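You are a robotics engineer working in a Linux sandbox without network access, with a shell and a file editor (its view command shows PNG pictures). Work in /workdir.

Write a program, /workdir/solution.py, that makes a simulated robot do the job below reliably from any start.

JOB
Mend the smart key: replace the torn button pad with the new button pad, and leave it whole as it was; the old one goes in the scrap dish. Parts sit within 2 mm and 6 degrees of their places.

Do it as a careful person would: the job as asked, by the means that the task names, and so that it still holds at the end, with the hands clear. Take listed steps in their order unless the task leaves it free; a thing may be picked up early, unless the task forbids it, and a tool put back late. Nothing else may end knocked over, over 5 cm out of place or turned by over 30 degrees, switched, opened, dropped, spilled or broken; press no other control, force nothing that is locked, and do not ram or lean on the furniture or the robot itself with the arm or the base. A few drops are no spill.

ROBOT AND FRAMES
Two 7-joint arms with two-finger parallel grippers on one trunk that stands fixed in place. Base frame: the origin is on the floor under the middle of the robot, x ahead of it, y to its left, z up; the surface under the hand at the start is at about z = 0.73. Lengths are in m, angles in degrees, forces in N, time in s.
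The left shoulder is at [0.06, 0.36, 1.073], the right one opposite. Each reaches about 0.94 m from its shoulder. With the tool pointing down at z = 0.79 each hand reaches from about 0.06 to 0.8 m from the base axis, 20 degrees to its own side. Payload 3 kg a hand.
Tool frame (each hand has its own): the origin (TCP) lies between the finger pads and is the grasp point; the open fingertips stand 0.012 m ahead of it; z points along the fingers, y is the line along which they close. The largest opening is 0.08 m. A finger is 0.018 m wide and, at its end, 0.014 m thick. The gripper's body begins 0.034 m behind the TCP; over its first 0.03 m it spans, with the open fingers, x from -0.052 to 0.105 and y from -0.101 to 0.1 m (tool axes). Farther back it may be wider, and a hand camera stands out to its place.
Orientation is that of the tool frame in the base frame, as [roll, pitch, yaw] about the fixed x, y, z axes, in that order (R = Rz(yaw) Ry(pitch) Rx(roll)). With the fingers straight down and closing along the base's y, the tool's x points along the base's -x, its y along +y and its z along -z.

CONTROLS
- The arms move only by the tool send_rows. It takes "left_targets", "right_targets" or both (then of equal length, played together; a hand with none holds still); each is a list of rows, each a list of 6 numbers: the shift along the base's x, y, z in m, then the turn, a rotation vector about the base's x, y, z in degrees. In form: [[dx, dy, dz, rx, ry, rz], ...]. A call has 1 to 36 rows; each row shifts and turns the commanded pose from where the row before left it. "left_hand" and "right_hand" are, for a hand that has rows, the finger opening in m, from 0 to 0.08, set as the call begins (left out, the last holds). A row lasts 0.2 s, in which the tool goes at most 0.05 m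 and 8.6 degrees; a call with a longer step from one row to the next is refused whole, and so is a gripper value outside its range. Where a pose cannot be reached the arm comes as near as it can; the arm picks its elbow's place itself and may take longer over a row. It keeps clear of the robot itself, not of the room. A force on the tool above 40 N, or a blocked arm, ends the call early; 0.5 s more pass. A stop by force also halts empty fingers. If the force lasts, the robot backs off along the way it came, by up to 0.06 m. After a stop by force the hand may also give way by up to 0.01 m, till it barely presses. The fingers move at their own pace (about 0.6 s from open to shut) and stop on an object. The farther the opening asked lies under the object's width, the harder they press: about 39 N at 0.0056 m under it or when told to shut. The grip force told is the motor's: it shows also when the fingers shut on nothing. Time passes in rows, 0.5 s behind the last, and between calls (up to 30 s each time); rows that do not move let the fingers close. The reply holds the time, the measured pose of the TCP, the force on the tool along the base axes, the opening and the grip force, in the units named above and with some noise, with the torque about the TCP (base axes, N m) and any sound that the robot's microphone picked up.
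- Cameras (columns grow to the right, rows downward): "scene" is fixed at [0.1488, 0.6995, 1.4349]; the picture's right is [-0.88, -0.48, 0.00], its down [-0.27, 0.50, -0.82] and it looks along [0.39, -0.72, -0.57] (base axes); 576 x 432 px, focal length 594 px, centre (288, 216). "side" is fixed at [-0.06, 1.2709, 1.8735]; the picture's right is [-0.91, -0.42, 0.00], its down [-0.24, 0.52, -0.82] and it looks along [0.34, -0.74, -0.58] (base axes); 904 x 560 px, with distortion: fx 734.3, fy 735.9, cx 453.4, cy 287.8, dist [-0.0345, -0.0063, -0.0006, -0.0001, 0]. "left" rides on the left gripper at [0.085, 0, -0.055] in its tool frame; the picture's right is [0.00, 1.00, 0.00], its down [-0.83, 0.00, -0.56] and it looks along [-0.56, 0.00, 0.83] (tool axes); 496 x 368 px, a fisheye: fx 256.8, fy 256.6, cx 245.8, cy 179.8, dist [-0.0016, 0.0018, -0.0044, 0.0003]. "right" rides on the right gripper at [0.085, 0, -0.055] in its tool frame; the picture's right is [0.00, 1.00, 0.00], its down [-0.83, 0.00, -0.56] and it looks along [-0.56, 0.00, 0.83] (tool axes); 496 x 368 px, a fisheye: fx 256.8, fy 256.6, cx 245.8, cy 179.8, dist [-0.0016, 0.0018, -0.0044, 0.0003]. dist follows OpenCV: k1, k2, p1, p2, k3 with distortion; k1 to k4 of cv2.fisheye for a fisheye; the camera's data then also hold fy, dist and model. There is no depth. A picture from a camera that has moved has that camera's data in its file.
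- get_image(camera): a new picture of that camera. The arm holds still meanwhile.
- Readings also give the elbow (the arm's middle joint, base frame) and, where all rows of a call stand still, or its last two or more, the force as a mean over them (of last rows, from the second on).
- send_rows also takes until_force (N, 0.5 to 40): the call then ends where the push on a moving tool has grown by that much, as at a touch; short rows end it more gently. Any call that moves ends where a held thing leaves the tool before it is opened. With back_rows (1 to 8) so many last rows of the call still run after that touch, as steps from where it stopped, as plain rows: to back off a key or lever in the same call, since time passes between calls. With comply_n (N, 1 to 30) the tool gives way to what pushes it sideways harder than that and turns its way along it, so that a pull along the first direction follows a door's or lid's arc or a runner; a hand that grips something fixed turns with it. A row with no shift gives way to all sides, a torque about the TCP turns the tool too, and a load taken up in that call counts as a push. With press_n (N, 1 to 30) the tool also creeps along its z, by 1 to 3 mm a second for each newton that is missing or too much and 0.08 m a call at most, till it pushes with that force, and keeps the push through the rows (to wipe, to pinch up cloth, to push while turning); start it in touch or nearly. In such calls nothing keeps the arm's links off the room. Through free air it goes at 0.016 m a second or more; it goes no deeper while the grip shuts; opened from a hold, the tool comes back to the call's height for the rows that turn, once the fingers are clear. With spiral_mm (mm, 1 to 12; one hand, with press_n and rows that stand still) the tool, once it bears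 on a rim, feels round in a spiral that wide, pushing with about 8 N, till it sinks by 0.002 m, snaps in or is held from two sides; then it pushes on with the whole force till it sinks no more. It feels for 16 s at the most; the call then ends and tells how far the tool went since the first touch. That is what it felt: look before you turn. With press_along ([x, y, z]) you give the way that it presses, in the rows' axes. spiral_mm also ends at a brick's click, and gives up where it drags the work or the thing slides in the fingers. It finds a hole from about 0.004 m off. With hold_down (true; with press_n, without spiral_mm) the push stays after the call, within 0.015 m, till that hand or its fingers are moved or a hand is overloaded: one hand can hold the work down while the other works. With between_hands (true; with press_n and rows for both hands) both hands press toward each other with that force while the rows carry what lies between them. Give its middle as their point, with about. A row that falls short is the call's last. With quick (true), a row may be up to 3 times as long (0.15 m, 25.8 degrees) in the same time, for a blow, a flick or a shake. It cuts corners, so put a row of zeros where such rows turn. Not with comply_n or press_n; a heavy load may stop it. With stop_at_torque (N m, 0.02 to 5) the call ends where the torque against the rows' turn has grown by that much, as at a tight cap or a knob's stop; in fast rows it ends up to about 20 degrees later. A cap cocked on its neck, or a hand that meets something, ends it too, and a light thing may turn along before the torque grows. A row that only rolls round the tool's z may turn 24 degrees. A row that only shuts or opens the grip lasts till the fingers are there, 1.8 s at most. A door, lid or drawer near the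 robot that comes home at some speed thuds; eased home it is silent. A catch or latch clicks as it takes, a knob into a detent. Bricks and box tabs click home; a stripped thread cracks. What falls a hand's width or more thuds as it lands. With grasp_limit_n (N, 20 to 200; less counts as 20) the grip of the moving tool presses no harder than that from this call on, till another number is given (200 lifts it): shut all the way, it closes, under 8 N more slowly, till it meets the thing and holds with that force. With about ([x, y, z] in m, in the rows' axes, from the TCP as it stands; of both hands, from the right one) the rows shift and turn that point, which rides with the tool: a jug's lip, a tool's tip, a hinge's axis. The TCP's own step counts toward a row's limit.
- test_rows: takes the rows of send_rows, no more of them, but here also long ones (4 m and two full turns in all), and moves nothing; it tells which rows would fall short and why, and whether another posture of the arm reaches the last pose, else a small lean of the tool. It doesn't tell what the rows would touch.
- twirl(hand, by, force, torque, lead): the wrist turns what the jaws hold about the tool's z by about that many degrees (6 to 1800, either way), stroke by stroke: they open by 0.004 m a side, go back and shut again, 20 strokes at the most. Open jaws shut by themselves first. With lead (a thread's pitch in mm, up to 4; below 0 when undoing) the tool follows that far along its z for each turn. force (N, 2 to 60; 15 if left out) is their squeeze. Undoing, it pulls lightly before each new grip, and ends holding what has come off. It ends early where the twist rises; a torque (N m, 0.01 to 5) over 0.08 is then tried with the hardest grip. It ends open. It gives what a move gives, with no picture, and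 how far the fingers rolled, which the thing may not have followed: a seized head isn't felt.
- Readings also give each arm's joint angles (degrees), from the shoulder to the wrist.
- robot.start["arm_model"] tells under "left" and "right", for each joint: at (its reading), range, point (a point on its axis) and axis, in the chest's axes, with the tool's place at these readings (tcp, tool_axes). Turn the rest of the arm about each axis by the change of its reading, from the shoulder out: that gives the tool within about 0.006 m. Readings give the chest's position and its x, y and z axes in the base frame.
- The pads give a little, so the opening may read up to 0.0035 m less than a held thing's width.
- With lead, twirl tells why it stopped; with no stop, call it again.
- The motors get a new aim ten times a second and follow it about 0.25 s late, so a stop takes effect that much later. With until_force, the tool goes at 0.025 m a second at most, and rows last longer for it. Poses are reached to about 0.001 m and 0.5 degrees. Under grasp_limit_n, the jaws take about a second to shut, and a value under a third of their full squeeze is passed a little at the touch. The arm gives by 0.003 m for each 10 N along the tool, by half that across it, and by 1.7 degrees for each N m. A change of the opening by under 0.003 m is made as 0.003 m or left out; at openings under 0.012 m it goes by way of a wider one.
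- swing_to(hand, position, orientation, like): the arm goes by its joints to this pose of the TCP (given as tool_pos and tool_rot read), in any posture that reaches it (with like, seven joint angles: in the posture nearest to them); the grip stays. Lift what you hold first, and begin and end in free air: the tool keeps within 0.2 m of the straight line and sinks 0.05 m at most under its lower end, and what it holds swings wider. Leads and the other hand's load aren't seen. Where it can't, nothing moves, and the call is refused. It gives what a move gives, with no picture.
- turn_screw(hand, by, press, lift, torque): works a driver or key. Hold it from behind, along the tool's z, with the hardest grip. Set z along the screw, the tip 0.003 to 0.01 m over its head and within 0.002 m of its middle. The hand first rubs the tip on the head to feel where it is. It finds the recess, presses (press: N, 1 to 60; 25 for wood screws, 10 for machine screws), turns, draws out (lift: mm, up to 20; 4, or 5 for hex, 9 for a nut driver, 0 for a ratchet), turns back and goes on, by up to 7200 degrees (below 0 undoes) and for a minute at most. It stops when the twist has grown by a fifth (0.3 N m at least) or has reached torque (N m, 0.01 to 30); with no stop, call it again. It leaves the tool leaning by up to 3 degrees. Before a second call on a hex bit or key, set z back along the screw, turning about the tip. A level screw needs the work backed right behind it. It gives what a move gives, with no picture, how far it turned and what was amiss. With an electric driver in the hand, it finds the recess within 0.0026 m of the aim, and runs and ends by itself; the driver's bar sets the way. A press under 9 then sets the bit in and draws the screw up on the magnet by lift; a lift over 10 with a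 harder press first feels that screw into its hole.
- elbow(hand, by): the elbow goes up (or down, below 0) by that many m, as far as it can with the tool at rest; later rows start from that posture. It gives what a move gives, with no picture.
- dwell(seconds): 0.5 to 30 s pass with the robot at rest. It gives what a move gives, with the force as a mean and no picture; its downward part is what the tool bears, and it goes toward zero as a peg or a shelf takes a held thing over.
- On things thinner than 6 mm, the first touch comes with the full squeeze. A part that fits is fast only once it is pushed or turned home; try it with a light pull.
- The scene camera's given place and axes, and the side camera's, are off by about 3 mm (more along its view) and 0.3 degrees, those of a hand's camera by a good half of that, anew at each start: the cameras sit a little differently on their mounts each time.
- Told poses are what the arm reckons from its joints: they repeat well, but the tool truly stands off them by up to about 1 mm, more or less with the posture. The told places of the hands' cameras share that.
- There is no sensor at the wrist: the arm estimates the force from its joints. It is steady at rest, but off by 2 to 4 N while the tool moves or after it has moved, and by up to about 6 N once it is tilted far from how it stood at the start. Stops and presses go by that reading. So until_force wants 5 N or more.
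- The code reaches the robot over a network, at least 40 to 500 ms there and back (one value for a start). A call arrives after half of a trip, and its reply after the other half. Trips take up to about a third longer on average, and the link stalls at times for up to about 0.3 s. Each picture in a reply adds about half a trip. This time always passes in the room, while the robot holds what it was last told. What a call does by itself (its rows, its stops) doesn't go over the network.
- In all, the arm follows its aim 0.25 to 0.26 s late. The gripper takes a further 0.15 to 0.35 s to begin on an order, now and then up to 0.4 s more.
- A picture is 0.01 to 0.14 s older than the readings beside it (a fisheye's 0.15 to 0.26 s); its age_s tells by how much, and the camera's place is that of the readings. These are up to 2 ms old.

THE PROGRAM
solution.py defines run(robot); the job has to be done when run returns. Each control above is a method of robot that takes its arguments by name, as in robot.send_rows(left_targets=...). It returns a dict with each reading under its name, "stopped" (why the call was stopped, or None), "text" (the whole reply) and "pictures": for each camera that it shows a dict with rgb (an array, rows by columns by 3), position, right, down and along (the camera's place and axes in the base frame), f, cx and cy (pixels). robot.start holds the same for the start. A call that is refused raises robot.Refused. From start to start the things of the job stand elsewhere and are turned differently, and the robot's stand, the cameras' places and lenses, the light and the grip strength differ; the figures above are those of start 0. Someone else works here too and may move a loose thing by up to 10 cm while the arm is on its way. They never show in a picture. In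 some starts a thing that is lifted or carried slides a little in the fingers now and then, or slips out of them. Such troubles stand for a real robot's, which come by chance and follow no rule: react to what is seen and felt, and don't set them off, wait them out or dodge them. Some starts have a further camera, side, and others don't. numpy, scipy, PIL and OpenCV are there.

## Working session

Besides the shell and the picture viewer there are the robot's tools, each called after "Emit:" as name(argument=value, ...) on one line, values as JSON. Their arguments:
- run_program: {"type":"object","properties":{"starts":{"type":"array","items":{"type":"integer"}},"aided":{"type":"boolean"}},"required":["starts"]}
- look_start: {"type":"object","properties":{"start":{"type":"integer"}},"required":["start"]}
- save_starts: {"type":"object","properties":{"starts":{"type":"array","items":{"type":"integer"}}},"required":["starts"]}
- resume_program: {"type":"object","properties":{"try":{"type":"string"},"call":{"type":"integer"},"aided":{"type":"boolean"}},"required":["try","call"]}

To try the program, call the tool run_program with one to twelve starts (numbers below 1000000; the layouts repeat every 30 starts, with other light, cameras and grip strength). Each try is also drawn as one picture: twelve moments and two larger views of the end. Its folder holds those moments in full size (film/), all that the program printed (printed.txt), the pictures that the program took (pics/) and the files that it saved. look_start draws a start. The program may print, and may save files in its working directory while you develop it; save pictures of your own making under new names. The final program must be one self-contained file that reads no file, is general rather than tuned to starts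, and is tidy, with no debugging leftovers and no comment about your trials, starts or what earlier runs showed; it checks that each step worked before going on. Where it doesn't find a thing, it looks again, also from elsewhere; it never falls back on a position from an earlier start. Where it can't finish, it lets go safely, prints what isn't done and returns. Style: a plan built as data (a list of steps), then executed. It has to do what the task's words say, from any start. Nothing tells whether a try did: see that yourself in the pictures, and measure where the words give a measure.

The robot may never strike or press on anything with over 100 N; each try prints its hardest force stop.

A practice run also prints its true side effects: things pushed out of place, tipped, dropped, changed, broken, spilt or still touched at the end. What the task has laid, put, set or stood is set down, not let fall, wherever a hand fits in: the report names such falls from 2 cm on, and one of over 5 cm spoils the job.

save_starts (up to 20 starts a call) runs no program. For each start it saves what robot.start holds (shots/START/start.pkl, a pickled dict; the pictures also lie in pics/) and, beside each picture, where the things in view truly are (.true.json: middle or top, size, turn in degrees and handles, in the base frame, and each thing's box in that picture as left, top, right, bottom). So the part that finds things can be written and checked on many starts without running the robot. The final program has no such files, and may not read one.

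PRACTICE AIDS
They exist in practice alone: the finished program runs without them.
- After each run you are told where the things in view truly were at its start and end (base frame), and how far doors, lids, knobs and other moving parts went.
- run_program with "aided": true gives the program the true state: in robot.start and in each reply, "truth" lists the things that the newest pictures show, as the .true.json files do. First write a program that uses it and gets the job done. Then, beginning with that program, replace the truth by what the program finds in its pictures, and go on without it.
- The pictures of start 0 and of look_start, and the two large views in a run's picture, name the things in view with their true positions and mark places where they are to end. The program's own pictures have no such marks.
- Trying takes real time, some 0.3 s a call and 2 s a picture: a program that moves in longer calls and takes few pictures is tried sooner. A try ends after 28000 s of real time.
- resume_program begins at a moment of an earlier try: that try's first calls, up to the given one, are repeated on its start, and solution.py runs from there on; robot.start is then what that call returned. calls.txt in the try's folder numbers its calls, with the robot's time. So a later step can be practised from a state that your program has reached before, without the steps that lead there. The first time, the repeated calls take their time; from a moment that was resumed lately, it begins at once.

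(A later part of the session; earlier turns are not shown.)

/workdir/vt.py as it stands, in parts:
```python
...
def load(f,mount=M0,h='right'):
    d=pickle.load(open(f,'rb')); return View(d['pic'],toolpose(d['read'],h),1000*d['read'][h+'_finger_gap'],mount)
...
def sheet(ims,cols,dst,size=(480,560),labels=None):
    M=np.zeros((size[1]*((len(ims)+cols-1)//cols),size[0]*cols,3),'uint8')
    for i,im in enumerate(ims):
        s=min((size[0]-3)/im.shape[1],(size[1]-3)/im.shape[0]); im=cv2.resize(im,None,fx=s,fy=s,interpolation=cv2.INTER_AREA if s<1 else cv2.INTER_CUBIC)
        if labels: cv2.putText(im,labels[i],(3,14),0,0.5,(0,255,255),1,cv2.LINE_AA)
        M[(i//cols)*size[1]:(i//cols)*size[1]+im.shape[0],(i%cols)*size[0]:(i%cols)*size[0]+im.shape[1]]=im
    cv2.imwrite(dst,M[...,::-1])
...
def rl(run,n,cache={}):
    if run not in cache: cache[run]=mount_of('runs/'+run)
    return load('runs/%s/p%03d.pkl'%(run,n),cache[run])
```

```bash
cd /workdir && sed -n 1,420p src/b_motion.py
```

```text
# ----------------------------------------------------------------------------------------- moving

TIP = 12.5  # from the tool's origin to the fingertips
REACH = 780  # how far from its shoulder an upright hand works
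STIFFNESS = 2.5  # N for each mm that a blocked hand is sent on
STILL = np.zeros(3)


class Trouble(Exception):
    """Something did not go as it should."""


class Arm:
    def __init__(self, robot, side, readings):
        self.robot, self.side, self.readings = robot, side, readings
        self.sign = 1 if side == "left" else -1
        self.shoulder = np.array([60.0, 360 * self.sign])
        self.mount = None
        self.heard = ""  # the last sound

    @property
    def pose(self):
        position, angles = (self.readings[f"{self.side}_tool_{what}"] for what in ("pos", "rot"))
        pose = shift(*1000 * np.asarray(position))
        pose[:3, :3] = Rotation.from_euler("xyz", angles, degrees=True).as_matrix()
        return pose

    @property
    def gap(self):
        return 1000 * self.readings[f"{self.side}_finger_gap"]

    @property
    def force(self):
        return np.asarray(self.readings[f"{self.side}_ft_force"])

    def send(self, rows, opening=None, **options):
        """Play rows of shifts, with or without turns; tells whether a touch asked for ended them."""
        rows = [np.r_[np.divide(row[:3], 1000), row[3:], STILL][:6].tolist() for row in rows]
        options[f"{self.side}_targets"] = rows
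        if opening is not None:
            options[f"{self.side}_hand"] = min(opening, 80) / 1000
        try:
            reply = self.robot.send_rows(**options)
        except self.robot.Refused as refusal:
            raise Trouble(f"a move was refused: {refusal}") from refusal
        self.readings.update(reply)
        self.heard = str(reply.get("heard") or self.heard)
        if reply["stopped"] and not ("until_force" in options and "force" in reply["stopped"]):
            raise Trouble(reply["stopped"])
        return bool(reply["stopped"])

    def rows_to(self, goal, pace):
        way = goal[:3, 3] - self.pose[:3, 3]
        spin = as_six(goal @ inv(self.pose))[3:]
        count = min(35, 1 + int(max(norm(way) / pace, norm(spin) / 7)))
        return [np.r_[way, spin] / count] * count

    def move(self, goal, pace=35, opening=None):
        self.send(self.rows_to(goal, pace) + [STILL], opening)

    def settle(self, goal, within=0.3, pace=12):
        """Move to a pose and correct what is left over."""
        self.move(goal, pace)
        for _ in range(4):
            miss = goal[:3, 3] - self.pose[:3, 3]
            if norm(miss * (1, 1, 0.5)) < within and norm(as_six(goal @ inv(self.pose))[3:]) < 0.45:
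                return
            self.move(shift(*-0.25 * miss) @ goal)
        if norm(goal[:3, 3] - self.pose[:3, 3]) > 2:
            raise Trouble(f"the {self.side} hand does not get where it should")

    def rise(self, height, pace=12):
        if height > self.pose[2, 3] + 1:
            self.move(shift(z=height - self.pose[2, 3]) @ self.pose, pace)

    def travel(self, goal, over=0, pace=35, opening=None):
        """Go up to the height `over`, across, and down to the goal."""
        self.rise(max(over, goal[2, 3]), pace)
        above = shift(z=max(self.pose[2, 3] - goal[2, 3], 0)) @ goal
        start, end = (wrap(heading(pose @ DOWN) + 90 * self.sign) for pose in (self.pose, goal))
        if abs(end - start) > 160:
            self.move(shift(*self.pose[:3, 3]) @ turn(z=-90 * self.sign) @ DOWN)
        self.move(above, pace, opening)
        if above[2, 3] > goal[2, 3] + 2:
            self.move(goal, pace)

    def feel(self, goal, force=6, pace=1.0):
        """Creep toward a pose; tells whether the hand met something on the way."""
        return self.send(self.rows_to(goal, pace), until_force=force)

    def push(self, way):
        self.send([np.divide(way, 2)] * 2 + [STILL] * 2)

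    def relax(self, idle):
        """Give way until the force on the hand is about what it was when idle."""
        for _ in range(6):
            if norm(self.force - idle) > 4:
                self.push(0.7 * (self.force - idle) / STIFFNESS)

    def grip(self, opening, squeeze=200):
        self.send([STILL] * (5 if opening else 8), opening, grasp_limit_n=squeeze)

    def reachable(self, pose):
        """The pose, drawn toward the shoulder if it lies too far out."""
        out = pose[:2, 3] - self.shoulder
        return shift(*-unit(out) * max(norm(out) - REACH, 0)) @ pose

    def picture(self):
        return self.robot.get_image(camera=self.side)["pictures"][self.side]

    def look(self):
        return View(self.picture(), self.pose, self.gap, self.mount)

    def calibrate(self):
        """Find the camera's true place on the hand, moving on while the fingers are hard to see."""
        for _ in range(4):
            found = true_mount(self.picture(), self.gap)
            log("mount", self.side, found.pose[:3, 3] - MOUNT[:3, 3], found.support)  #DEV
            if found.support > 0.8:
                self.mount = found.pose
                return
            self.move(shift(-25, 0, 10) @ self.pose, opening=70)
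        raise Trouble(f"the {self.side} camera does not show the fingers")


# ---------------------------------------------------------------------------------------- the job

@dataclass(frozen=True, eq=False)
class Part:
    shape: Shape
    in_hand: Shape
    seat: float  # its top over the shell's rim when it is home
    entry: float  # how far over home it stands when it has missed its seat
    play: float  # how far over home it may stand when it has found it
    bite: tuple  # how far below its top the fingertips go: at least, and where there is room
    slack: float  # how much wider than the part the fingers open
    squeeze: float = 200


PARTS = {
    "cover": Part(COVER, COVER, 8.8, 7.0, 2.5, (6, 13), 10),
    "board": Part(BOARD, BOARD, 0.5, 3.5, 1.2, (3.1, 6), 5),
    "torn pad": Part(OLD_PAD, OLD_PAD, -3.3, 2.6, 1.2, (2, 3.3), 7, 20),
    "new pad": Part(NEW_PAD, SQUEEZED_PAD, -3.3, 2.6, 1.2, (2, 3.3), 7, 20),
}
TABLE = 730
KEY_TOP = 41  # over the table
LOOKOUTS = ((400, -40), (490, 40), (400, 150), (400, -200), (560, -100), (300, 0))
ROOM = {"cover": (112, 92), "board": (108, 80), "new pad": (80, 72)}  # on the mat, with the fingers
NUDGES = ((0, 0), (0, 0), (0.9, 0), (-0.9, 0), (0, 0.9), (0, -0.9), (1.8, 0), (-1.8, 0),
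          (1, 1), (-1, -1), (1, -1), (-1, 1))
LYING = (5, 5, 3, 2, 2, 5)  # how far a thing may lie from where it was thought to
SEEN, SURE = 0.6, 0.78  # the support from which a fit counts, and from which it ends a search
TRIES = 6


def squared(pose):
    """The pose laid flat and turned by right angles to point away from the robot."""
    return level(pose) @ turn(z=wrap(heading(pose), 90) - heading(pose))


class Job:
    def __init__(self, robot):
        readings = dict(robot.start)
        self.work, self.aide = (Arm(robot, side, readings) for side in ("right", "left"))
        self.overview = []
        self.places = {}  # where each thing was last seen or put
        self.spots = {}  # where parts are laid aside
        self.shell = None
        self.held = None  # the part in the working hand
        self.hold = None  # its pose in the tool frame
        self.width = None  # the finger gap on it

    @property
    def table(self):
        return self.places["key"][2, 3] - KEY_TOP

    @property
    def clear(self):
        """The height at which the empty hand passes over the key."""
        return self.table + KEY_TOP + TIP + 12

    def home(self, name):
        return self.shell @ shift(z=PARTS[name].seat)

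    # looking

    def stand_by(self, arm):
        arm.travel(shift(400, 520 * arm.sign, 1020) @ turn(z=-45 * arm.sign) @ DOWN, opening=80)

    def look_out(self, x, y):
        self.work.travel(shift(x, y, 1020) @ DOWN, opening=80)
        return self.work.look()

    def look_over(self, pose, ahead=50, height=35):
        goal = level(pose) @ shift(ahead, 0, height) @ DOWN
        goal[2, 3] = max(goal[2, 3], self.clear - 8)
        self.work.travel(self.work.reachable(goal), self.clear, opening=60)
        return self.work.look()

    def measure(self, shape, guess):
        """Look at a thing from close by."""
        view = self.look_over(squared(guess), 0, 70) if shape is DISH else self.look_over(guess)
        found = detect(view, shape, guess, (12, 12), (5, 5, 1, 0.5, 0.5, 5) if shape is DISH else LYING, 15)
        log("close", shape.name, found)  #DEV
        if 0.3 < found.support < SURE and shape.name in PARTS:
            leaning = detect_leaning(view, shape, found.pose)
            log("leaning", leaning)  #DEV
            found = leaning if leaning.support > found.support + 0.05 else found
        return found

    def search(self, shape, last):
        """Likely poses of a thing that is not where it was, from one viewpoint after another."""
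        centre = level(last, self.table)
        near = (self.look_over(squared(centre) @ turn(z=z), 0, 160) for z in (0, -90 * self.work.sign))
        for view in chain(near, (self.look_out(x, y) for x, y in LOOKOUTS)):
            planes = [centre @ shift(z=shape.size[2] + z) for z in (1, 13, 25)]
            rough = best_of((found for plane in planes
                             for found in candidates(view, shape, plane, (150, 150), count=4)
                             if self.may_be(shape, found.pose)), 6)
            found = best_of(fit(view, shape.edges, each.pose, (5, 5, 6, 3, 3, 5)) for each in rough)
            log("search", shape.name, found, rough)  #DEV
            if found.support < SURE and shape.name in PARTS:
                found = best_of([found, *(detect_leaning(view, shape, each.pose) for each in rough[:2])])
                log("leaning", found)  #DEV
            if found.support > SEEN - 0.1:
                yield found.pose

    def may_be(self, shape, pose):
        """Rules out what floats or is sunk, and the shell, whose outline is that of the cover."""
        if shape is COVER and norm(pose[:2, 3] - self.shell[:2, 3]) < 12 and pose[2, 3] < self.shell[2, 3] + 5:
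            return False
        return 0 < pose[2, 3] - self.table < KEY_TOP + 25

    def locate(self, shape):
        last = self.places[shape.name]
        for guess in chain([last], self.search(shape, last)):
            for _ in range(3):
                found = self.measure(shape, guess)
                if found.support < SEEN or not self.may_be(shape, found.pose):
                    break
                if norm(found.pose[:3, 3] - guess[:3, 3]) < 10:
                    self.places[shape.name] = found.pose
                    return found.pose
                guess = found.pose
        raise Trouble(f"the {shape.name} is nowhere to be seen")

    def room_on_mat(self, view):
        """Places for the parts where the mat is bare, as near to the key as may be."""
        step, half, mat = 2, 150, level(self.places["key"], self.table + 2)
        flat, shown = view.flatten(mat, (step * half, step * half), step)
        red, blue = chroma(cv2.GaussianBlur(flat, (0, 0), 1.5))
        bluer = blue - red - np.median((blue - red)[half - 40:half + 40, half - 40:half + 40])
        free = cv2.medianBlur(np.uint8(shown & (bluer > 0.12) & (bluer < 0.6)), 5)
        spots = {}
        for name, size in ROOM.items():
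            a, b = np.array(size) // (2 * step)
            cells = np.argwhere(cv2.erode(free, np.ones((2 * b + 1, 2 * a + 1), np.uint8), borderValue=0))
            points = np.c_[step * (cells[:, ::-1] - half), np.zeros(len(cells))]
            out = norm(apply(mat, points)[:, :2] - self.work.shoulder, axis=1)
            if not np.any(out < REACH):
                return {}
            best = np.argmin(out + 0.3 * np.abs(points[:, 0]))
            spots[name] = mat @ shift(*points[best])
            row, col = cells[best]
            free[row - b:row + b + 1, col - a:col + a + 1] = 0
        log("spots", *spots.values())  #DEV
        return {**spots, "torn pad": spots["new pad"]}

    def follow_shell(self, view, shape):
        """The shell has a little play in its holder: see where it stands now."""
        found = fit(view, shape.edges, self.shell, (0.8, 0.8, 0.4, 0.2, 0.2, 1))
        log("shell", shape.name, found)  #DEV
        if found.support > SURE:
            self.shell = level(found.pose)
        return found.support > SEEN

    def is_seated(self, name):
        view, part = self.look_over(self.shell), PARTS[name]
        if name != "cover":
            self.follow_shell(view, SHELL)
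        found = detect(view, part.shape, self.home(name), (10, 10), LYING, 10)
        off = as_six(inv(self.home(name)) @ found.pose)
        log("seated", name, found, off)  #DEV
        if found.support < SEEN:
            return False
        self.places[name] = found.pose
        return norm(off[:2]) < 1.8 and abs(off[2]) < part.play + 0.3 and norm(off[3:]) < 3.5

    def check_hold(self):
        """See how the part lies in the fingers now; tells whether it has slid."""
        shape, view = PARTS[self.held].in_hand, self.work.look()
        expected = view.tool @ self.hold
        firm = detect(view, shape, expected, (8, 2), (2, 0.5, 0.2, 0.3, 0.4, 1), 0)
        loose = best_of(detect(view, shape, expected @ turn(y=y), (12, 2), (4, 1, 3, 1, 6, 1.5), 0)
                        for y in (0, -12, 12))
        slid = as_six(inv(expected) @ loose.pose)
        log("hold", self.held, "firm", as_six(inv(expected) @ firm.pose), firm.support, "loose", slid, loose.support)  #DEV
        sank = abs(slid[2]) > 1.2 or abs(slid[4]) > 1.8
        found = loose if sank and loose.support > firm.support else firm
        if found.support < SEEN - 0.1:
            raise Trouble(f"the {self.held} cannot be made out in the fingers")
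        self.hold = inv(view.tool) @ found.pose
        return norm(found.pose[:3, 3] - expected[:3, 3]) > 1

    # handling

    def is_held_square(self):
        off = as_six(DOWN @ self.hold)
        return abs(off[0]) < 6 and norm(off[3:]) < 6

    def is_gripping(self):
        return self.held is not None and abs(self.work.gap - self.width) < 3

    def check_grip(self):
        if not self.is_gripping():
            raise Trouble(f"the {self.held} has left the fingers")

    def close_on(self, name, pose, width):
        arm = self.work
        arm.grip(0, PARTS[name].squeeze)
        if not -4.5 < arm.gap - width < 2.5:
            raise Trouble(f"the fingers have not caught the {name}")
        self.held, self.width, self.hold = name, arm.gap, inv(arm.pose) @ pose
        self.hold[1, 3] = 0

    def grasps(self, part, pose):
        """Ways to take a part, best first: a frame on its top, and its width in that frame."""
        length, width, _ = part.shape.size
        to_shell = apply(inv(pose), self.shell[:3, 3])[:2]
        yield pose @ shift(to_shell[0] if 2 < norm(to_shell) < 15 else 0), width
        if length < 70:
            yield pose @ turn(z=90 * np.sign(wrap(45 - heading(pose)))), length
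        for x in (0.3 * length, -0.3 * length):
            yield pose @ shift(x), width

    def pick(self, name):
        part, arm = PARTS[name], self.work
        pose = self.locate(part.shape)
        stray = tilt(pose) > 5 or pose[2, 3] < self.table + 1 + part.shape.size[2] - 2
        for grasp, width in self.grasps(part, pose):
            on_top = level(grasp) @ shift(z=TIP) @ DOWN
            drop = abs(grasp[2, 1]) * width / 2 if stray else 0
            least, most = np.add(part.bite, (drop, drop + 2 * stray))
            arm.travel(shift(z=self.clear - on_top[2, 3]) @ on_top, self.clear, opening=width + part.slack + 3 * stray)
            if not arm.feel(shift(z=2) @ on_top, force=10, pace=5):
                arm.settle(shift(z=2) @ on_top, within=0.5)
                arm.feel(shift(z=-most) @ on_top)
            log("bite", name, on_top[2, 3] - arm.pose[2, 3], least, arm.pose[:2, 3] - on_top[:2, 3])  #DEV
            if on_top[2, 3] - arm.pose[2, 3] > least:
                self.close_on(name, pose, width)
                return
        raise Trouble(f"the fingers do not get down beside the {name}")

    def fetch(self, name):
        """Take a part square in the fingers, laying it flat on the mat first if it lies awkwardly."""
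        for _ in range(3):
            self.pick(name)
            if self.is_held_square():
                return
            self.set_down(self.spots[name])
        raise Trouble(f"the {name} cannot be taken square")

    def carry(self, goal):
        """Take the held part to a pose, just high enough to pass over the shell."""
        part, arm = PARTS[self.held], self.work
        hand = goal @ inv(self.hold)
        hanging = max(TIP, *(tool[2, 3] - apply(tool @ self.hold, part.shape.corners)[:, 2].min()
                             for tool in (arm.pose, hand)))
        over = self.shell[2, 3] + part.entry + 4 + hanging
        arm.rise(over, pace=5)
        self.check_grip()
        arm.travel(hand, over, pace=15)
        self.check_grip()

    def release(self):
        self.places[self.held], self.held = self.work.pose @ self.hold, None
        self.work.grip(self.work.gap + 5)
        self.work.rise(self.clear)

    def resting(self, spot):
        """The pose in which the held part meets a surface, with the hand leaning little."""
        upright = DOWN @ self.hold
        lean = as_six(inv(level(upright)) @ upright)[3:]
        pose = spot @ turn(*unit(lean) * max(norm(lean) - 12, 0))
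        return shift(z=spot[2, 3] - apply(pose, PARTS[self.held].shape.corners)[:, 2].min()) @ pose

    def set_down(self, spot):
        """Lower the held part until it rests on the surface at a spot, and let go."""
        name, goal = self.held, self.resting(spot)
        self.carry(shift(z=22) @ goal)
        if not self.work.feel(shift(z=5) @ goal @ inv(self.hold), force=8, pace=3):
            self.work.feel(shift(z=-8) @ goal @ inv(self.hold))
        log("set down", name, self.work.pose @ self.hold, goal)  #DEV
        self.release()
        self.places[name] = level(self.places[name], spot[2, 3] + PARTS[name].shape.size[2])

    def insert(self, name):
        """Lower the held part into its seat, trying round about where it catches."""
        part, arm, home = PARTS[name], self.work, self.home(name)
        self.carry(shift(z=part.entry + 6) @ home)
        self.check_hold()
        nudges = list(NUDGES)
        while nudges and self.is_held_square():
            goal = home @ shift(*nudges.pop(0)) @ inv(self.hold)
            arm.settle(shift(z=part.entry + 1.2) @ goal, pace=3)
            arm.feel(shift(z=-2) @ goal)
            self.check_grip()
            log("insert", name, as_six(inv(home) @ arm.pose @ self.hold))  #DEV
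            if (arm.pose @ self.hold)[2, 3] - home[2, 3] < part.play:
                return
            arm.move(shift(z=2) @ arm.pose)
            if self.check_hold():
                nudges.insert(0, (0, 0))
        raise Trouble(f"the {name} does not go into its seat")

    def pinch_pose(self, back=0):
        """The helping hand on the loop, leaning away from the working hand, or so far drawn back."""
```

```bash
cd /workdir && sed -n 421,900p src/b_motion.py; cat src/c_dev.py; cat vt.py; cat dg.sh
```

```text
        pinch = self.places["key"] @ shift(58.5, 0, -6) @ turn(y=35) @ turn(z=180) @ DOWN
        return shift(z=0.4 * back) @ pinch @ shift(z=-back)

    def pinch_loop(self):
        aide = self.aide
        aide.travel(self.pinch_pose(120), opening=36)
        aide.move(self.pinch_pose(45))
        aide.settle(self.pinch_pose() @ shift(z=-12), within=0.6)
        aide.feel(self.pinch_pose(), force=8, pace=2)
        aide.settle(self.pinch_pose(), within=0.4)
        aide.grip(0)
        if not 22 < aide.gap < 28:
            raise Trouble("the fingers have not caught the loop")

    def free_loop(self, idle):
        self.aide.relax(idle)
        self.aide.grip(36)
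        self.aide.move(self.pinch_pose(45), pace=15)
        self.aide.move(self.pinch_pose(120))
        self.stand_by(self.aide)

    def pull_braced(self):
        """Pull the cover up while the helping hand pushes the shell ever harder against its end peg."""
        work, aide, key = self.work, self.aide, self.places["key"]
        brace, start, idle = key[:3, :3] @ (-1, 0, -0.55), work.pose[2, 3], work.force
        work.heard = ""
        aide.push(4 * brace)
        self.close_on("cover", key, COVER.size[1])
        for _ in range(7):
            work.push((0, 0, 2))
            log("pull", work.pose[2, 3] - start, work.force - idle, aide.force, work.heard)  #DEV
            if work.heard.endswith("pop") or work.pose[2, 3] > start + 6:
                break
            aide.push(1.5 * brace)
        if work.heard.endswith("pop"):
            work.rise(start + 18, pace=4)
        if not work.heard.endswith("pop"):
            work.relax(idle)
            work.feel(shift(z=start - work.pose[2, 3]) @ work.pose)
            self.held = None
            raise Trouble("the cover does not come off")

    def recover(self):
        """Get back to an empty hand that is clear of the work."""
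        if self.is_gripping():
            try:
                self.set_down(self.spots[self.held])
            except Trouble:
                if self.is_gripping():
                    self.work.feel(level(self.work.pose @ DOWN, self.table + TIP) @ DOWN, pace=3)
                    self.release()
        if self.held:
            lost = self.work.pose @ self.hold
            self.places[self.held], self.held = level(lost, self.table + PARTS[self.held].shape.size[2]), None
        if "key" in self.places:
            self.work.grip(self.work.gap + 5)
            self.work.rise(self.clear)

    # the steps of the plan

    def find_key(self):
        """Look down on the table till two pictures agree on a key."""
        self.work.calibrate()
        self.stand_by(self.aide)
        self.overview = []
        for x, y in LOOKOUTS:
            view = self.look_out(x, y)
            for other in self.overview:
                for rough in candidates(other, KEY, shift(500, 0, TABLE + KEY_TOP), (220, 250), count=6):
                    first = fit(other, KEY.edges, rough.pose, (5, 5, 0.5, 0.3, 0.3, 5))
                    second = detect(view, KEY, level(first.pose), (5, 5), (2, 2, 0.5, 0.3, 0.3, 3), 0)
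                    log("key", first, second)  #DEV
                    if min(first.support, second.support) > 0.5 and norm((first.pose - second.pose)[:2, 3]) < 6:
                        self.places["key"] = level(second.pose)
                        self.overview.append(view)
                        return
            self.overview.append(view)
        raise Trouble("the key is nowhere to be seen")

    def find_loop(self):
        """See which end of the key has the loop; the hand on that side will hold it."""
        key = self.places["key"]
        key = key @ turn(z=180 * (key[1, 0] < 0))
        for ahead in (40, 10, 55):
            view = self.look_over(key @ turn(z=-90), ahead, 50)
            found = detect(view, KEY, key, (15, 15), LYING, 10)
            ends = [level(found.pose) @ turn(z=z) for z in (0, 180)]
            supports = [fit(view, LOOP, end, np.full(6, 0.3)).support for end in ends]
            log("loop", found, supports)  #DEV
            if found.support > 0.5 and abs(supports[0] - supports[1]) > 0.15:
                break
        else:
            raise Trouble("the key's loop cannot be made out")
        self.places["key"] = ends[np.argmax(supports)]
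        if self.places["key"][1, 0] * self.aide.sign < 0:
            self.aide.calibrate()
            self.stand_by(self.work)
            self.work, self.aide = self.aide, self.work

    def find_things(self):
        plane = level(self.places["key"], self.table + 20)
        for view in chain(self.overview, (self.look_out(x, y) for x, y in LOOKOUTS)):
            for shape in (NEW_PAD, DISH):
                if shape.name not in self.places:
                    found = detect(view, shape, plane, (200, 280), (5, 5, 2, 0.5, 0.5, 5))
                    log("wide", shape.name, found)  #DEV
                    if found.support > SEEN:
                        self.places[shape.name] = level(found.pose)
            self.spots = self.spots or self.room_on_mat(view)
            if self.spots and {NEW_PAD.name, DISH.name} <= set(self.places):
                return
        raise Trouble("the new pad, the scrap dish or the mat is nowhere to be seen")

    def pull_cover(self):
        if self.work.heard.endswith("pop"):
            return
        key = self.places["key"] = level(self.locate(KEY))
        self.shell = key @ shift(z=-PARTS["cover"].seat)
        self.places.update({name: self.home(name) for name in ("cover", "board", "torn pad")})
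        grasp = key @ shift(z=2.5) @ turn(y=-25) @ DOWN
        self.work.travel(shift(z=35) @ grasp, self.clear, opening=COVER.size[1] + PARTS["cover"].slack)
        self.work.settle(grasp, within=0.4)
        idle = self.aide.force
        try:
            self.pinch_loop()
            idle = self.aide.force
            self.pull_braced()
        finally:
            self.free_loop(idle)
        self.check_grip()

    def lay_aside(self, name):
        if self.held != name:
            self.pick(name)
        self.set_down(self.spots[name])
        lying = self.locate(PARTS[name].shape)
        if tilt(lying) > 5 or norm((lying - self.spots[name])[:2, 3]) > 20:
            raise Trouble(f"the {name} does not lie flat in its place")

    def is_scrapped(self, name):
        shape = PARTS[name].shape
        pose = inv(self.places[DISH.name]) @ self.locate(shape)
        log("in dish", pose)  #DEV
        return pose[2, 3] < -3 and np.all(np.abs(apply(pose, shape.corners)[:, :2]) < np.divide(DISH.size[:2], 2))

    def scrap(self, name):
        dish = self.locate(DISH)
        if tilt(self.places[name]) < 1e-3 and self.places[name][2, 3] < self.table + 15 and self.is_scrapped(name):
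            return
        self.fetch(name)
        floor = squared(dish) @ shift(z=4 - DISH.size[2])
        self.carry(shift(z=30) @ self.resting(floor))
        found = detect(self.work.look(), DISH, dish, (6, 6), (2, 2, 0.5, 0.3, 0.3, 2), 4)
        log("dish", found)  #DEV
        if found.support < SEEN - 0.1:
            raise Trouble("the scrap dish has been moved")
        self.check_hold()
        self.set_down(floor)
        if not self.is_scrapped(name):
            raise Trouble(f"the {name} does not lie in the dish")

    def check_empty(self):
        if not any(self.follow_shell(self.look_over(self.shell, ahead), EMPTY_SHELL) for ahead in (50, 40, 55)):
            raise Trouble("the empty shell cannot be made out")

    def seat(self, name):
        self.fetch(name)
        self.insert(name)
        self.release()
        if not self.is_seated(name):
            raise Trouble(f"the {name} is not in its seat")

    def press_cover(self):
        """Press the cover with shut fingers until it has snapped home."""
        arm = self.work
        if not arm.heard.endswith("snap"):
            on_top = self.home("cover") @ shift(z=TIP) @ DOWN
            arm.travel(shift(z=6) @ on_top, self.clear, opening=0)
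            idle = arm.force
            arm.feel(shift(z=-3) @ on_top)
            while not arm.heard.endswith("snap") and arm.force[2] - idle[2] < 30 and arm.pose[2, 3] > on_top[2, 3] - 4:
                arm.push((0, 0, -1.5))
                log("press", arm.pose[2, 3] - on_top[2, 3], arm.force - idle, arm.heard)  #DEV
            arm.relax(idle)
        if not (self.is_seated("cover") and arm.heard.endswith("snap")):
            self.seat("cover")
            raise Trouble("the cover has not snapped home")

    def withdraw(self):
        if "key" in self.places:
            self.work.rise(self.clear + 150, pace=35)


PLAN = [
    ("find the key", Job.find_key),
    ("find the key's loop", Job.find_loop),
    ("find the new pad, the scrap dish and room on the mat", Job.find_things),
    ("pull the cover off", Job.pull_cover),
    ("lay the cover on the mat", Job.lay_aside, "cover"),
    ("lay the board with its cell on the mat", Job.lay_aside, "board"),
    ("put the torn pad in the scrap dish", Job.scrap, "torn pad"),
    ("see that the shell is empty", Job.check_empty),
    ("seat the new pad", Job.seat, "new pad"),
    ("seat the board with its cell", Job.seat, "board"),
    ("seat the cover", Job.seat, "cover"),
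    ("press the cover home", Job.press_cover),
    ("take the hand away", Job.withdraw),
]


def carry_out(job, title, step, *arguments):
    """Try a step until it has worked, tidying up after each failure; tells whether it has."""
    log("==", title)  #DEV
    for _ in range(TRIES):
        try:
            step(job, *arguments)
            return True
        except Trouble as trouble:
            print(f"{title}: {trouble}")
            log("!!", trouble)  #DEV
        with suppress(Trouble):
            job.recover()
    return False


def run(robot):
    robot = spy(robot)  #DEV
    job = Job(robot)
    for index, step in enumerate(PLAN):
        if not carry_out(job, *step):
            with suppress(Trouble):
                job.withdraw()
            print("Not done:", "; ".join(title for title, *_ in PLAN[index:]))
            post_mortem(job)  #DEV
            return
    print("The key is mended.")


import pickle, time
np.set_printoptions(precision=2, suppress=True, linewidth=200)
LOG = open("log.txt", "w")
def fmt(a):
    if isinstance(a, Fit): return fmt(a.pose) + "@%.2f" % a.support
    if isinstance(a, np.ndarray) and a.shape == (4, 4):
        return str(np.r_[a[:3, 3], heading(a), as_six(inv(level(a)) @ a)[3:5]].round(1).tolist())
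    if isinstance(a, np.ndarray): return str(a.round(2).tolist())
    if isinstance(a, (float, np.floating)): return "%.2f" % a
    if isinstance(a, list): return "[" + " ".join(map(fmt, a)) + "]"
    return str(a)
def log(*a):
    LOG.write(" ".join(map(fmt, a)) + "\n"); LOG.flush()
class spy:
    def __init__(s, robot):
        s.robot, s.n, s.seen = robot, 0, {}
        s.start = robot.start
        s.Refused = robot.Refused
        s.last = {k: v for k, v in robot.start.items() if k not in ("pictures", "arm_model")}
    def __getattr__(s, name):
        def call(**k):
            r = getattr(s.robot, name)(**k); s.n += 1
            s.last.update({a: b for a, b in r.items() if a != "pictures"})
            if name == "get_image":
                c = k["camera"]; p = dict(r["pictures"][c])
                pickle.dump({"pic": p, "read": s.last, "side": c}, open("p%03d.pkl" % s.n, "wb"))
                out = []
                for t in r.get("truth", []):
                    n = t["name"].replace("smart key ", "").replace("button ", "")
                    if any(w in n for w in ("cover", "shell", "pad", "board", "carrier", "cell", "dish")) and "centre" in t:
                        v = [round(1000 * x) for x in t["centre"]] + [round(t.get("yaw", 0)), t.get("tilt", 0)]
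                        if n not in s.seen or np.abs(np.subtract(v, s.seen[n])).max() > 1: out.append("%s%s" % (n, v)); s.seen[n] = v
                log("   #%d pic %s t%.0f" % (s.n, c, s.last["time"]), *out)
            elif name == "send_rows":
                h = "left" if "left_targets" in k else "right"; L = s.last
                st = (r["stopped"] or "")
                st = "TOUCH" if "force on the tool changed" in st else st
                log("      #%d %s n%d" % (s.n, h[0], len(k[h + "_targets"])), 1000 * np.array(L[h + "_tool_pos"]), "F", L[h + "_ft_force"], "g %.1f/%.0f" % (1000 * L[h + "_finger_gap"], L[h + "_grip_force"]), st, r.get("heard", ""))
            else:
                log("      #%d" % s.n, name, r["text"][:300].replace("\n", " | "))
            return r
        return call
def post_mortem(job):
    job.work.look()
    job.work.robot.get_image(camera="scene")
import sys,pickle,time,numpy as np,cv2,importlib.util
from scipy.spatial.transform import Rotation
exec(open('/workdir/src/a_vision.py').read())
np.set_printoptions(precision=2,suppress=True,linewidth=170)
def toolpose(r,h):
    T=shift(*1000*np.array(r[h+'_tool_pos'])); T[:3,:3]=Rotation.from_euler('xyz',r[h+'_tool_rot'],degrees=True).as_matrix(); return T
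M0=shift(85.61,-0.3,-57.06)@turn(0.01,0.04,-0.1)@turn(y=-34.27)@turn(z=90)
def load(f,mount=M0,h='right'):
    d=pickle.load(open(f,'rb')); return View(d['pic'],toolpose(d['read'],h),1000*d['read'][h+'_finger_gap'],mount)
def draw(view,items,sc=3,box=None,gamma=0.7,on_hand=False):
    im=cv2.resize((255*(view.rgb/255)**gamma).astype('uint8'),None,fx=sc,fy=sc,interpolation=cv2.INTER_CUBIC)
    allp=[]
    for edges,pose in items:
        P,F,A,t=view.find_edges(edges,pose,1.5,on_hand)
        if not len(P): continue
        at=view.pixels(apply(pose,P)); m=np.abs(((at-F)*A).sum(1)); allp.append(at)
        for a,tt,mm in zip(at,t,m):
            cv2.circle(im,tuple(np.round(((a+.5)*sc-.5)*8).astype(int)),10,(0,255,0) if tt>.5 and mm<.8 else (255,255,0) if tt>.2 and mm<.8 else (255,0,0),-1,cv2.LINE_AA,3)
    if box is None and allp:
        a=np.vstack(allp); box=np.r_[np.maximum(a.min(0)-18,0),a.max(0)+18].astype(int)
    return im if box is None else im[box[1]*sc:box[3]*sc,box[0]*sc:box[2]*sc]
def sheet(ims,cols,dst,size=(480,560),labels=None):
    M=np.zeros((size[1]*((len(ims)+cols-1)//cols),size[0]*cols,3),'uint8')
    for i,im in enumerate(ims):
        s=min((size[0]-3)/im.shape[1],(size[1]-3)/im.shape[0]); im=cv2.resize(im,None,fx=s,fy=s,interpolation=cv2.INTER_AREA if s<1 else cv2.INTER_CUBIC)
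        if labels: cv2.putText(im,labels[i],(3,14),0,0.5,(0,255,255),1,cv2.LINE_AA)
        M[(i//cols)*size[1]:(i//cols)*size[1]+im.shape[0],(i%cols)*size[0]:(i%cols)*size[0]+im.shape[1]]=im
    cv2.imwrite(dst,M[...,::-1])
def show(P): return np.r_[P[:3,3],heading(P),as_six(inv(level(P))@P)[3:5]]
import re
def mount_of(run,side='right'):
    for l in open(run+'/log.txt'):
        m=re.match(r'mount %s \[(.*)\] (.*)'%side,l)
        if m and float(m.group(2))>0.8: break
    f=sorted(__import__('glob').glob(run+'/p[0-9]*.pkl'))
    for g in f:
        d=pickle.load(open(g,'rb'))
        if d['side']==side:
            r=true_mount(d['pic'],1000*d['read'][side+'_finger_gap'])
            if r.support>0.8: return r.pose
def rl(run,n,cache={}):
    if run not in cache: cache[run]=mount_of('runs/'+run)
    return load('runs/%s/p%03d.pkl'%(run,n),cache[run])
#!/bin/bash
# digest: dg.sh RUN [pattern]
for d in $(ls -d /workdir/runs/$1_start* | sort -t t -k4 -n); do echo "--- $(basename $d)"; grep -E "${2:-^(!!|search|leaning)}" $d/log.txt | cut -c1-${3:-170}; done
```

```bash
cd /workdir && sed -n 1,400p runs/020_start9/log.txt | cut -c1-210 | grep -nE "==|bite|hold|insert|seated|!!|pic|close|set down" | sed -n 1,110p
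```

```text
1:== find the key
2:   #1 pic right t0 new pad[396, -91, 747, -107, 0] cover[515, -110, 763, -90, 0] scrap dish[614, -130, 740, -95, 0] shell[515, -103, 757, -90, 0] pad rest[396, -91, 738, -107, 0]
7:   #5 pic right t8
9:   #7 pic right t10
11:== find the key's loop
14:   #10 pic right t14
16:== find the new pad, the scrap dish and room on the mat
20:== pull the cover off
23:   #13 pic right t20
24:close key [514.5, -109.5, 770.5, 89.7, 0.0, -0.2]@0.90
51:== lay the cover on the mat
57:set down cover [361.1, 47.9, 749.7, 89.8, -0.3, 12.8] [361.1, 47.7, 755.7, 89.7, -0.1, 12.8]
62:   #48 pic right t78 cover[362, 43, 740, -89, 0]
63:close cover [361.2, 44.0, 747.4, 90.4, 0.3, -0.4]@0.86
64:== lay the board with its cell on the mat
67:   #51 pic right t82 circuit board[514, -111, 761, -89, 0] cell carrier[514, -110, 763, -89, 0] large coin cell[514, -124, 765, -89, 0]
68:close board [513.6, -110.0, 762.3, 90.1, -0.1, 0.0]@0.96
75:bite board 6.22 3.10 [-0.3, 0.05]
82:set down board [449.6, 45.6, 737.5, 89.7, 0.0, 0.0] [449.0, 45.3, 734.8, 89.7, 0.0, 0.0]
87:   #68 pic right t107 circuit board[450, 45, 735, -90, 0] cell carrier[450, 45, 736, -91, 0] large coin cell[450, 31, 739, -91, 0]
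88:close board [449.8, 45.7, 735.6, 89.1, -0.2, 0.3]@0.98
89:== put the torn pad in the scrap dish
92:   #71 pic right t112 torn pad[514, -110, 755, -90, 0]
93:close scrap dish [611.6, -129.2, 750.7, 84.5, 0.5, 0.1]@0.77
96:   #74 pic right t116
97:close torn pad [513.6, -110.0, 758.8, 90.0, 0.1, 0.6]@0.99
104:bite torn pad 3.15 2.00 [0.3, -0.13]
109:   #85 pic right t132 torn pad[613, -131, 769, 175, 1]
111:   #86 pic right t132
112:hold torn pad firm [-0.2, 0.01, -0.06, 0.03, -0.06, -0.06] 0.78 loose [1.99, -0.01, -1.82, 0.28, -1.23, -0.12] 0.95
118:set down torn pad [611.7, -128.5, 738.1, -5.2, 0.2, -0.1] [611.6, -129.2, 741.2, -5.5, 0.0, 0.0]
123:   #96 pic right t146 torn pad[611, -130, 737, 175, 0]
124:close torn pad [609.8, -128.8, 740.1, -5.3, 0.1, 0.5]@0.99
126:== see that the shell is empty
129:   #99 pic right t151
131:== seat the new pad
134:   #102 pic right t153
135:close new pad [395.7, -91.1, 750.1, 72.4, -0.0, 0.9]@0.97
141:bite new pad 3.19 2.00 [-0.18, -0.32]
146:   #112 pic right t168 new pad[513, -110, 763, -90, 1]
147:hold new pad firm [-0.28, 0.07, 0.11, 0.02, -0.31, -0.17] 0.98 loose [-0.52, 0.07, 0.32, 0.13, -0.29, -0.15] 0.98
151:insert new pad [0.81, -0.26, 0.14, 0.17, 0.17, 0.09]
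156:   #120 pic right t178 new pad[514, -109, 755, -90, 0]
158:seated new pad [513.4, -108.0, 759.6, 89.7, 0.1, 0.2]@0.99 [0.12, 0.4, 0.69, 0.12, 0.19, -0.12]
159:== seat the board with its cell
162:   #123 pic right t181
163:close board [449.1, 46.1, 735.9, 89.0, -0.0, 0.4]@0.98
169:bite board 4.55 3.10 [0.56, -0.64]
174:   #133 pic right t198 circuit board[478, -20, 739, -91, 6] cell carrier[514, -108, 774, -90, 2] large coin cell[514, -122, 776, -90, 2]
175:hold board firm [-0.89, 0.1, 0.1, 0.02, -1.29, 0.21] 0.71 loose [-0.21, 0.12, -0.65, 0.16, -2.35, 0.2] 0.84
178:insert board [-0.3, 0.1, -1.99, -0.15, 0.14, -0.06]
183:   #140 pic right t207 cell carrier[514, -109, 761, -90, 0] large coin cell[514, -123, 764, -90, 0]
185:seated board [513.5, -108.5, 760.9, 89.7, 0.0, 0.1]@0.95 [-0.34, 0.37, -1.33, 0.01, 0.06, -0.13]
186:== seat the cover
189:   #143 pic right t210
190:close cover [361.2, 43.9, 747.1, 90.3, 0.4, -0.4]@0.89
198:bite cover 13.35 6 [-0.05, -0.14]
203:   #155 pic right t231 cover[514, -109, 777, -90, 1]
204:hold cover firm [0.85, -0.02, 0.14, -0.04, 0.21, -0.26] 0.85 loose [0.64, -0.02, 0.36, -0.17, 0.42, -0.22] 0.86
207:insert cover [0.32, -0.94, 0.49, -0.27, -0.05, -0.04]
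212:   #162 pic right t241 cover[515, -109, 764, -90, 0]
213:seated cover [514.5, -108.3, 771.9, 89.9, -0.0, -0.4]@0.96 [-0.2, -0.62, 1.41, -0.02, -0.42, 0.08]
214:== press the cover home
227:   #172 pic right t254
228:seated cover [513.9, -109.7, 770.2, 89.8, -0.1, -0.2]@0.90 [-1.55, 0.0, -0.34, -0.08, -0.2, 0.04]
229:== take the hand away
```

```bash
cd /workdir && ls shots | head -3; python3 - <<'E'
import json,glob
f=glob.glob('shots/0/**/*right*.true.json',recursive=True)
print(f)
d=json.load(open(f[0]))
print(json.dumps(d)[:2500])
E
python3 - <<'E'
import pickle
d=pickle.load(open('/workdir/runs/020_start9/p140.pkl','rb'))
for t in d['read']['truth']: print(t)
E
```

```text
0
1
10
['shots/0/pics/000_right.true.json']
{"time_s": 0.0, "things": [{"name": "new button pad", "centre": [0.331, -0.014, 0.747], "size": [0.056, 0.028, 0.006], "yaw": -62.0, "tilt": 0, "foot_top_z": [0.744, 0.75], "box": [379, -34, 431, 15]}, {"name": "smart key cover", "centre": [0.465, -0.01, 0.763], "size": [0.084, 0.042, 0.016], "yaw": -90.0, "tilt": 0, "foot_top_z": [0.755, 0.771], "box": [373, 61, 433, 103]}, {"name": "scrap", "top": [0.607, -0.016, 0.734], "size": [0.094, 0.064], "yaw": -87.0}, {"name": "smart key leaflet", "centre": [0.806, 0.136, 0.863], "size": [0.42, 0.193, 0.265], "yaw": -91.0, "tilt": 0, "foot_top_z": [0.73, 0.995], "box": [303, 197, 509, 355]}, {"name": "smart key shell", "centre": [0.465, -0.003, 0.757], "size": [0.097, 0.042, 0.01], "yaw": -90.0, "tilt": 0, "foot_top_z": [0.752, 0.762], "box": [370, 60, 434, 100]}, {"name": "polishing cloth", "centre": [0.507, 0.353, 0.755], "corners": [[0.444, 0.466, 0.733], [0.518, 0.255, 0.733], [0.544, 0.265, 0.757], [0.567, 0.438, 0.746]], "top_z": 0.804, "own_corners": [[0.464, 0.328, 0.748], [0.518, 0.255, 0.733], [0.56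, 0.352, 0.733], [0.444, 0.466, 0.733]], "lies_open": 0.22, "box": [480, 92, 535, 162]}, {"name": "scrap dish", "centre": [0.607, -0.016, 0.74], "size": [0.1, 0.07, 0.02], "yaw": -87.0, "tilt": 0, "foot_top_z": [0.73, 0.75], "box": [341, 138, 404, 182]}, {"name": "open plastic bag", "centre": [0.8, -0.195, 0.789], "corners": [[0.775, -0.15, 0.843], [0.775, -0.24, 0.843], [0.825, -0.24, 0.743], [0.825, -0.15, 0.843]], "top_z": 0.843, "box": [236, 234, 296, 296]}, {"name": "pad rest", "centre": [0.331, -0.014, 0.738], "size": [0.068, 0.036, 0.016], "yaw": -62.0, "tilt": 0, "foot_top_z": [0.73, 0.746], "box": [368, -39, 430, 21]}, {"name": "small plastic bag", "centre": [0.808, -0.302, 0.744], "corners": [[0.757, -0.332, 0.743], [0.857, -0.341, 0.746], [0.863, -0.271, 0.745], [0.763, -0.263, 0.743]], "top_z": 0.747, "box": [192, 230, 227, 265]}]}
{'name': 'new button pad', 'centre': [0.514, -0.109, 0.755], 'size': [0.056, 0.028, 0.006], 'yaw': -90.0, 'tilt': 0, 'foot_top_z': [0.752, 0.759]}
{'name': 'smart key circuit board', 'centre': [0.478, -0.02, 0.739], 'size': [0.077, 0.035, 0.005], 'yaw': -91.0, 'tilt': 6, 'foot_top_z': [0.732, 0.746]}
{'name': 'cell carrier', 'centre': [0.514, -0.109, 0.761], 'size': [0.077, 0.035, 0.005], 'yaw': -90.0, 'tilt': 0, 'foot_top_z': [0.758, 0.764]}
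{'name': 'large coin cell', 'centre': [0.514, -0.123, 0.764], 'size': [0.024, 0.024, 0.005], 'yaw': -90.0, 'tilt': 0, 'foot_top_z': [0.761, 0.766]}
{'name': 'smart key cover', 'centre': [0.362, 0.043, 0.74], 'size': [0.084, 0.042, 0.016], 'yaw': -89.0, 'tilt': 0, 'foot_top_z': [0.732, 0.748]}
{'name': 'torn button pad', 'centre': [0.611, -0.13, 0.737], 'size': [0.056, 0.028, 0.006], 'yaw': 175.0, 'tilt': 0, 'foot_top_z': [0.734, 0.74]}
{'name': 'scrap', 'top': [0.614, -0.13, 0.734], 'size': [0.094, 0.064], 'yaw': -95.0}
{'name': 'smart key shell', 'centre': [0.515, -0.103, 0.757], 'size': [0.097, 0.042, 0.01], 'yaw': -90.0, 'tilt': 0, 'foot_top_z': [0.752, 0.762]}
{'name': 'scrap dish', 'centre': [0.614, -0.13, 0.74], 'size': [0.1, 0.07, 0.02], 'yaw': -95.0, 'tilt': 0, 'foot_top_z': [0.73, 0.75]}
{'name': 'pad rest', 'centre': [0.396, -0.091, 0.738], 'size': [0.068, 0.036, 0.016], 'yaw': -107.0, 'tilt': 0, 'foot_top_z': [0.73, 0.746]}
{'name': 'care kit case', 'centre': [0.5, 0.545, 0.744], 'size': [0.204, 0.314, 0.028], 'yaw': -90.0, 'tilt': 0, 'foot_top_z': [0.73, 0.758]}
{'name': 'polishing cloth', 'centre': [0.557, 0.253, 0.755], 'corners': [[0.494, 0.366, 0.733], [0.568, 0.155, 0.733], [0.595, 0.165, 0.757], [0.617, 0.337, 0.746]], 'top_z': 0.804, 'own_corners': [[0.514, 0.228, 0.748], [0.568, 0.155, 0.733], [0.61, 0.251, 0.733], [0.494, 0.366, 0.733]], 'lies_open': 0.22}
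{'name': 'smart key leaflet', 'centre': [0.846, 0.028, 0.863], 'size': [0.42, 0.193, 0.265], 'yaw': -95.0, 'tilt': 0, 'foot_top_z': [0.73, 0.995]}
{'name': 'open plastic bag', 'centre': [0.85, -0.295, 0.789], 'corners': [[0.825, -0.25, 0.843], [0.825, -0.34, 0.843], [0.875, -0.34, 0.743], [0.875, -0.25, 0.843]], 'top_z': 0.843}
```

```bash
cd /workdir && cat > /tmp/a.py <<'E'
exec(open('/workdir/vt.py').read())
ims=[]
for n in (51,68,120,133,140,143):
    v=rl('020_start9',n)
    ims.append(cv2.resize((255*(v.rgb/255)**0.7).astype('uint8'),None,fx=2,fy=2,interpolation=cv2.INTER_CUBIC))
sheet(ims,3,'v/a.png',size=(660,490),labels=['51','68','120','133','140','143'])
E
python3 /tmp/a.py; sed -n 160,186p runs/020_start9/log.txt | cut -c1-200
```

```text
      #121 r n6 [450.6, 95.7, 796.2] F [0.50 -0.70 0.30] g 60.5/0  
      #122 r n2 [450.8, 96.0, 787.3] F [0.60 0.30 0.70] g 60.5/0  
   #123 pic right t181
close board [449.1, 46.1, 735.9, 89.0, -0.0, 0.4]@0.98
      #124 r n2 [450.7, 95.9, 795.2] F [0.80 0.50 -2.10] g 60.5/0  
      #125 r n3 [449.6, 45.3, 794.8] F [0.10 0.70 -0.50] g 40.5/0  
      #126 r n9 [448.1, 47.1, 751.4] F [-0.40 -0.20 0.10] g 40.5/0  
      #127 r n2 [449.5, 46.2, 750.3] F [-0.30 0.10 1.90] g 40.5/0  
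      #128 r n8 [449.7, 45.5, 743.9] F [-1.10 -0.80 5.90] g 40.3/0  
bite board 4.55 3.10 [0.56, -0.64]
      #129 r n8 [449.9, 45.9, 743.9] F [-0.80 0.30 5.90] g 34.1/27  
      #130 r n9 [449.4, 45.5, 780.6] F [-0.30 1.10 -0.90] g 34.1/27  
      #131 r n2 [449.2, 45.5, 781.9] F [0.00 0.50 -0.80] g 34.1/27  
      #132 r n13 [514.1, -107.7, 782.0] F [0.80 1.40 0.40] g 33.9/26  
   #133 pic right t198 circuit board[478, -20, 739, -91, 6] cell carrier[514, -108, 774, -90, 2] large coin cell[514, -122, 776, -90, 2]
hold board firm [-0.89, 0.1, 0.1, 0.02, -1.29, 0.21] 0.71 loose [-0.21, 0.12, -0.65, 0.16, -2.35, 0.2] 0.84
      #134 r n4 [513.9, -107.9, 776.0] F [1.00 0.50 -0.50] g 33.9/27  
      #135 r n7 [513.8, -108.1, 769.3] F [-0.30 0.40 1.30] g 33.9/28  
insert board [-0.3, 0.1, -1.99, -0.15, 0.14, -0.06]
      #136 r n5 [513.8, -108.1, 769.3] F [-0.10 0.30 0.80] g 38.9/0  
      #137 r n4 [513.7, -108.1, 794.8] F [-0.50 -0.30 -1.00] g 38.9/0  
      #138 r n2 [513.5, -108.1, 797.1] F [0.70 0.00 -1.70] g 38.9/0  
      #139 r n3 [514.2, -58.1, 796.8] F [-0.10 -1.30 0.10] g 59.8/0  
   #140 pic right t207 cell carrier[514, -109, 761, -90, 0] large coin cell[514, -123, 764, -90, 0]
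shell shell [513.9, -108.1, 761.7, 89.8, 0.0, 0.1]@0.79
seated board [513.5, -108.5, 760.9, 89.7, 0.0, 0.1]@0.95 [-0.34, 0.37, -1.33, 0.01, 0.06, -0.13]
== seat the cover
```

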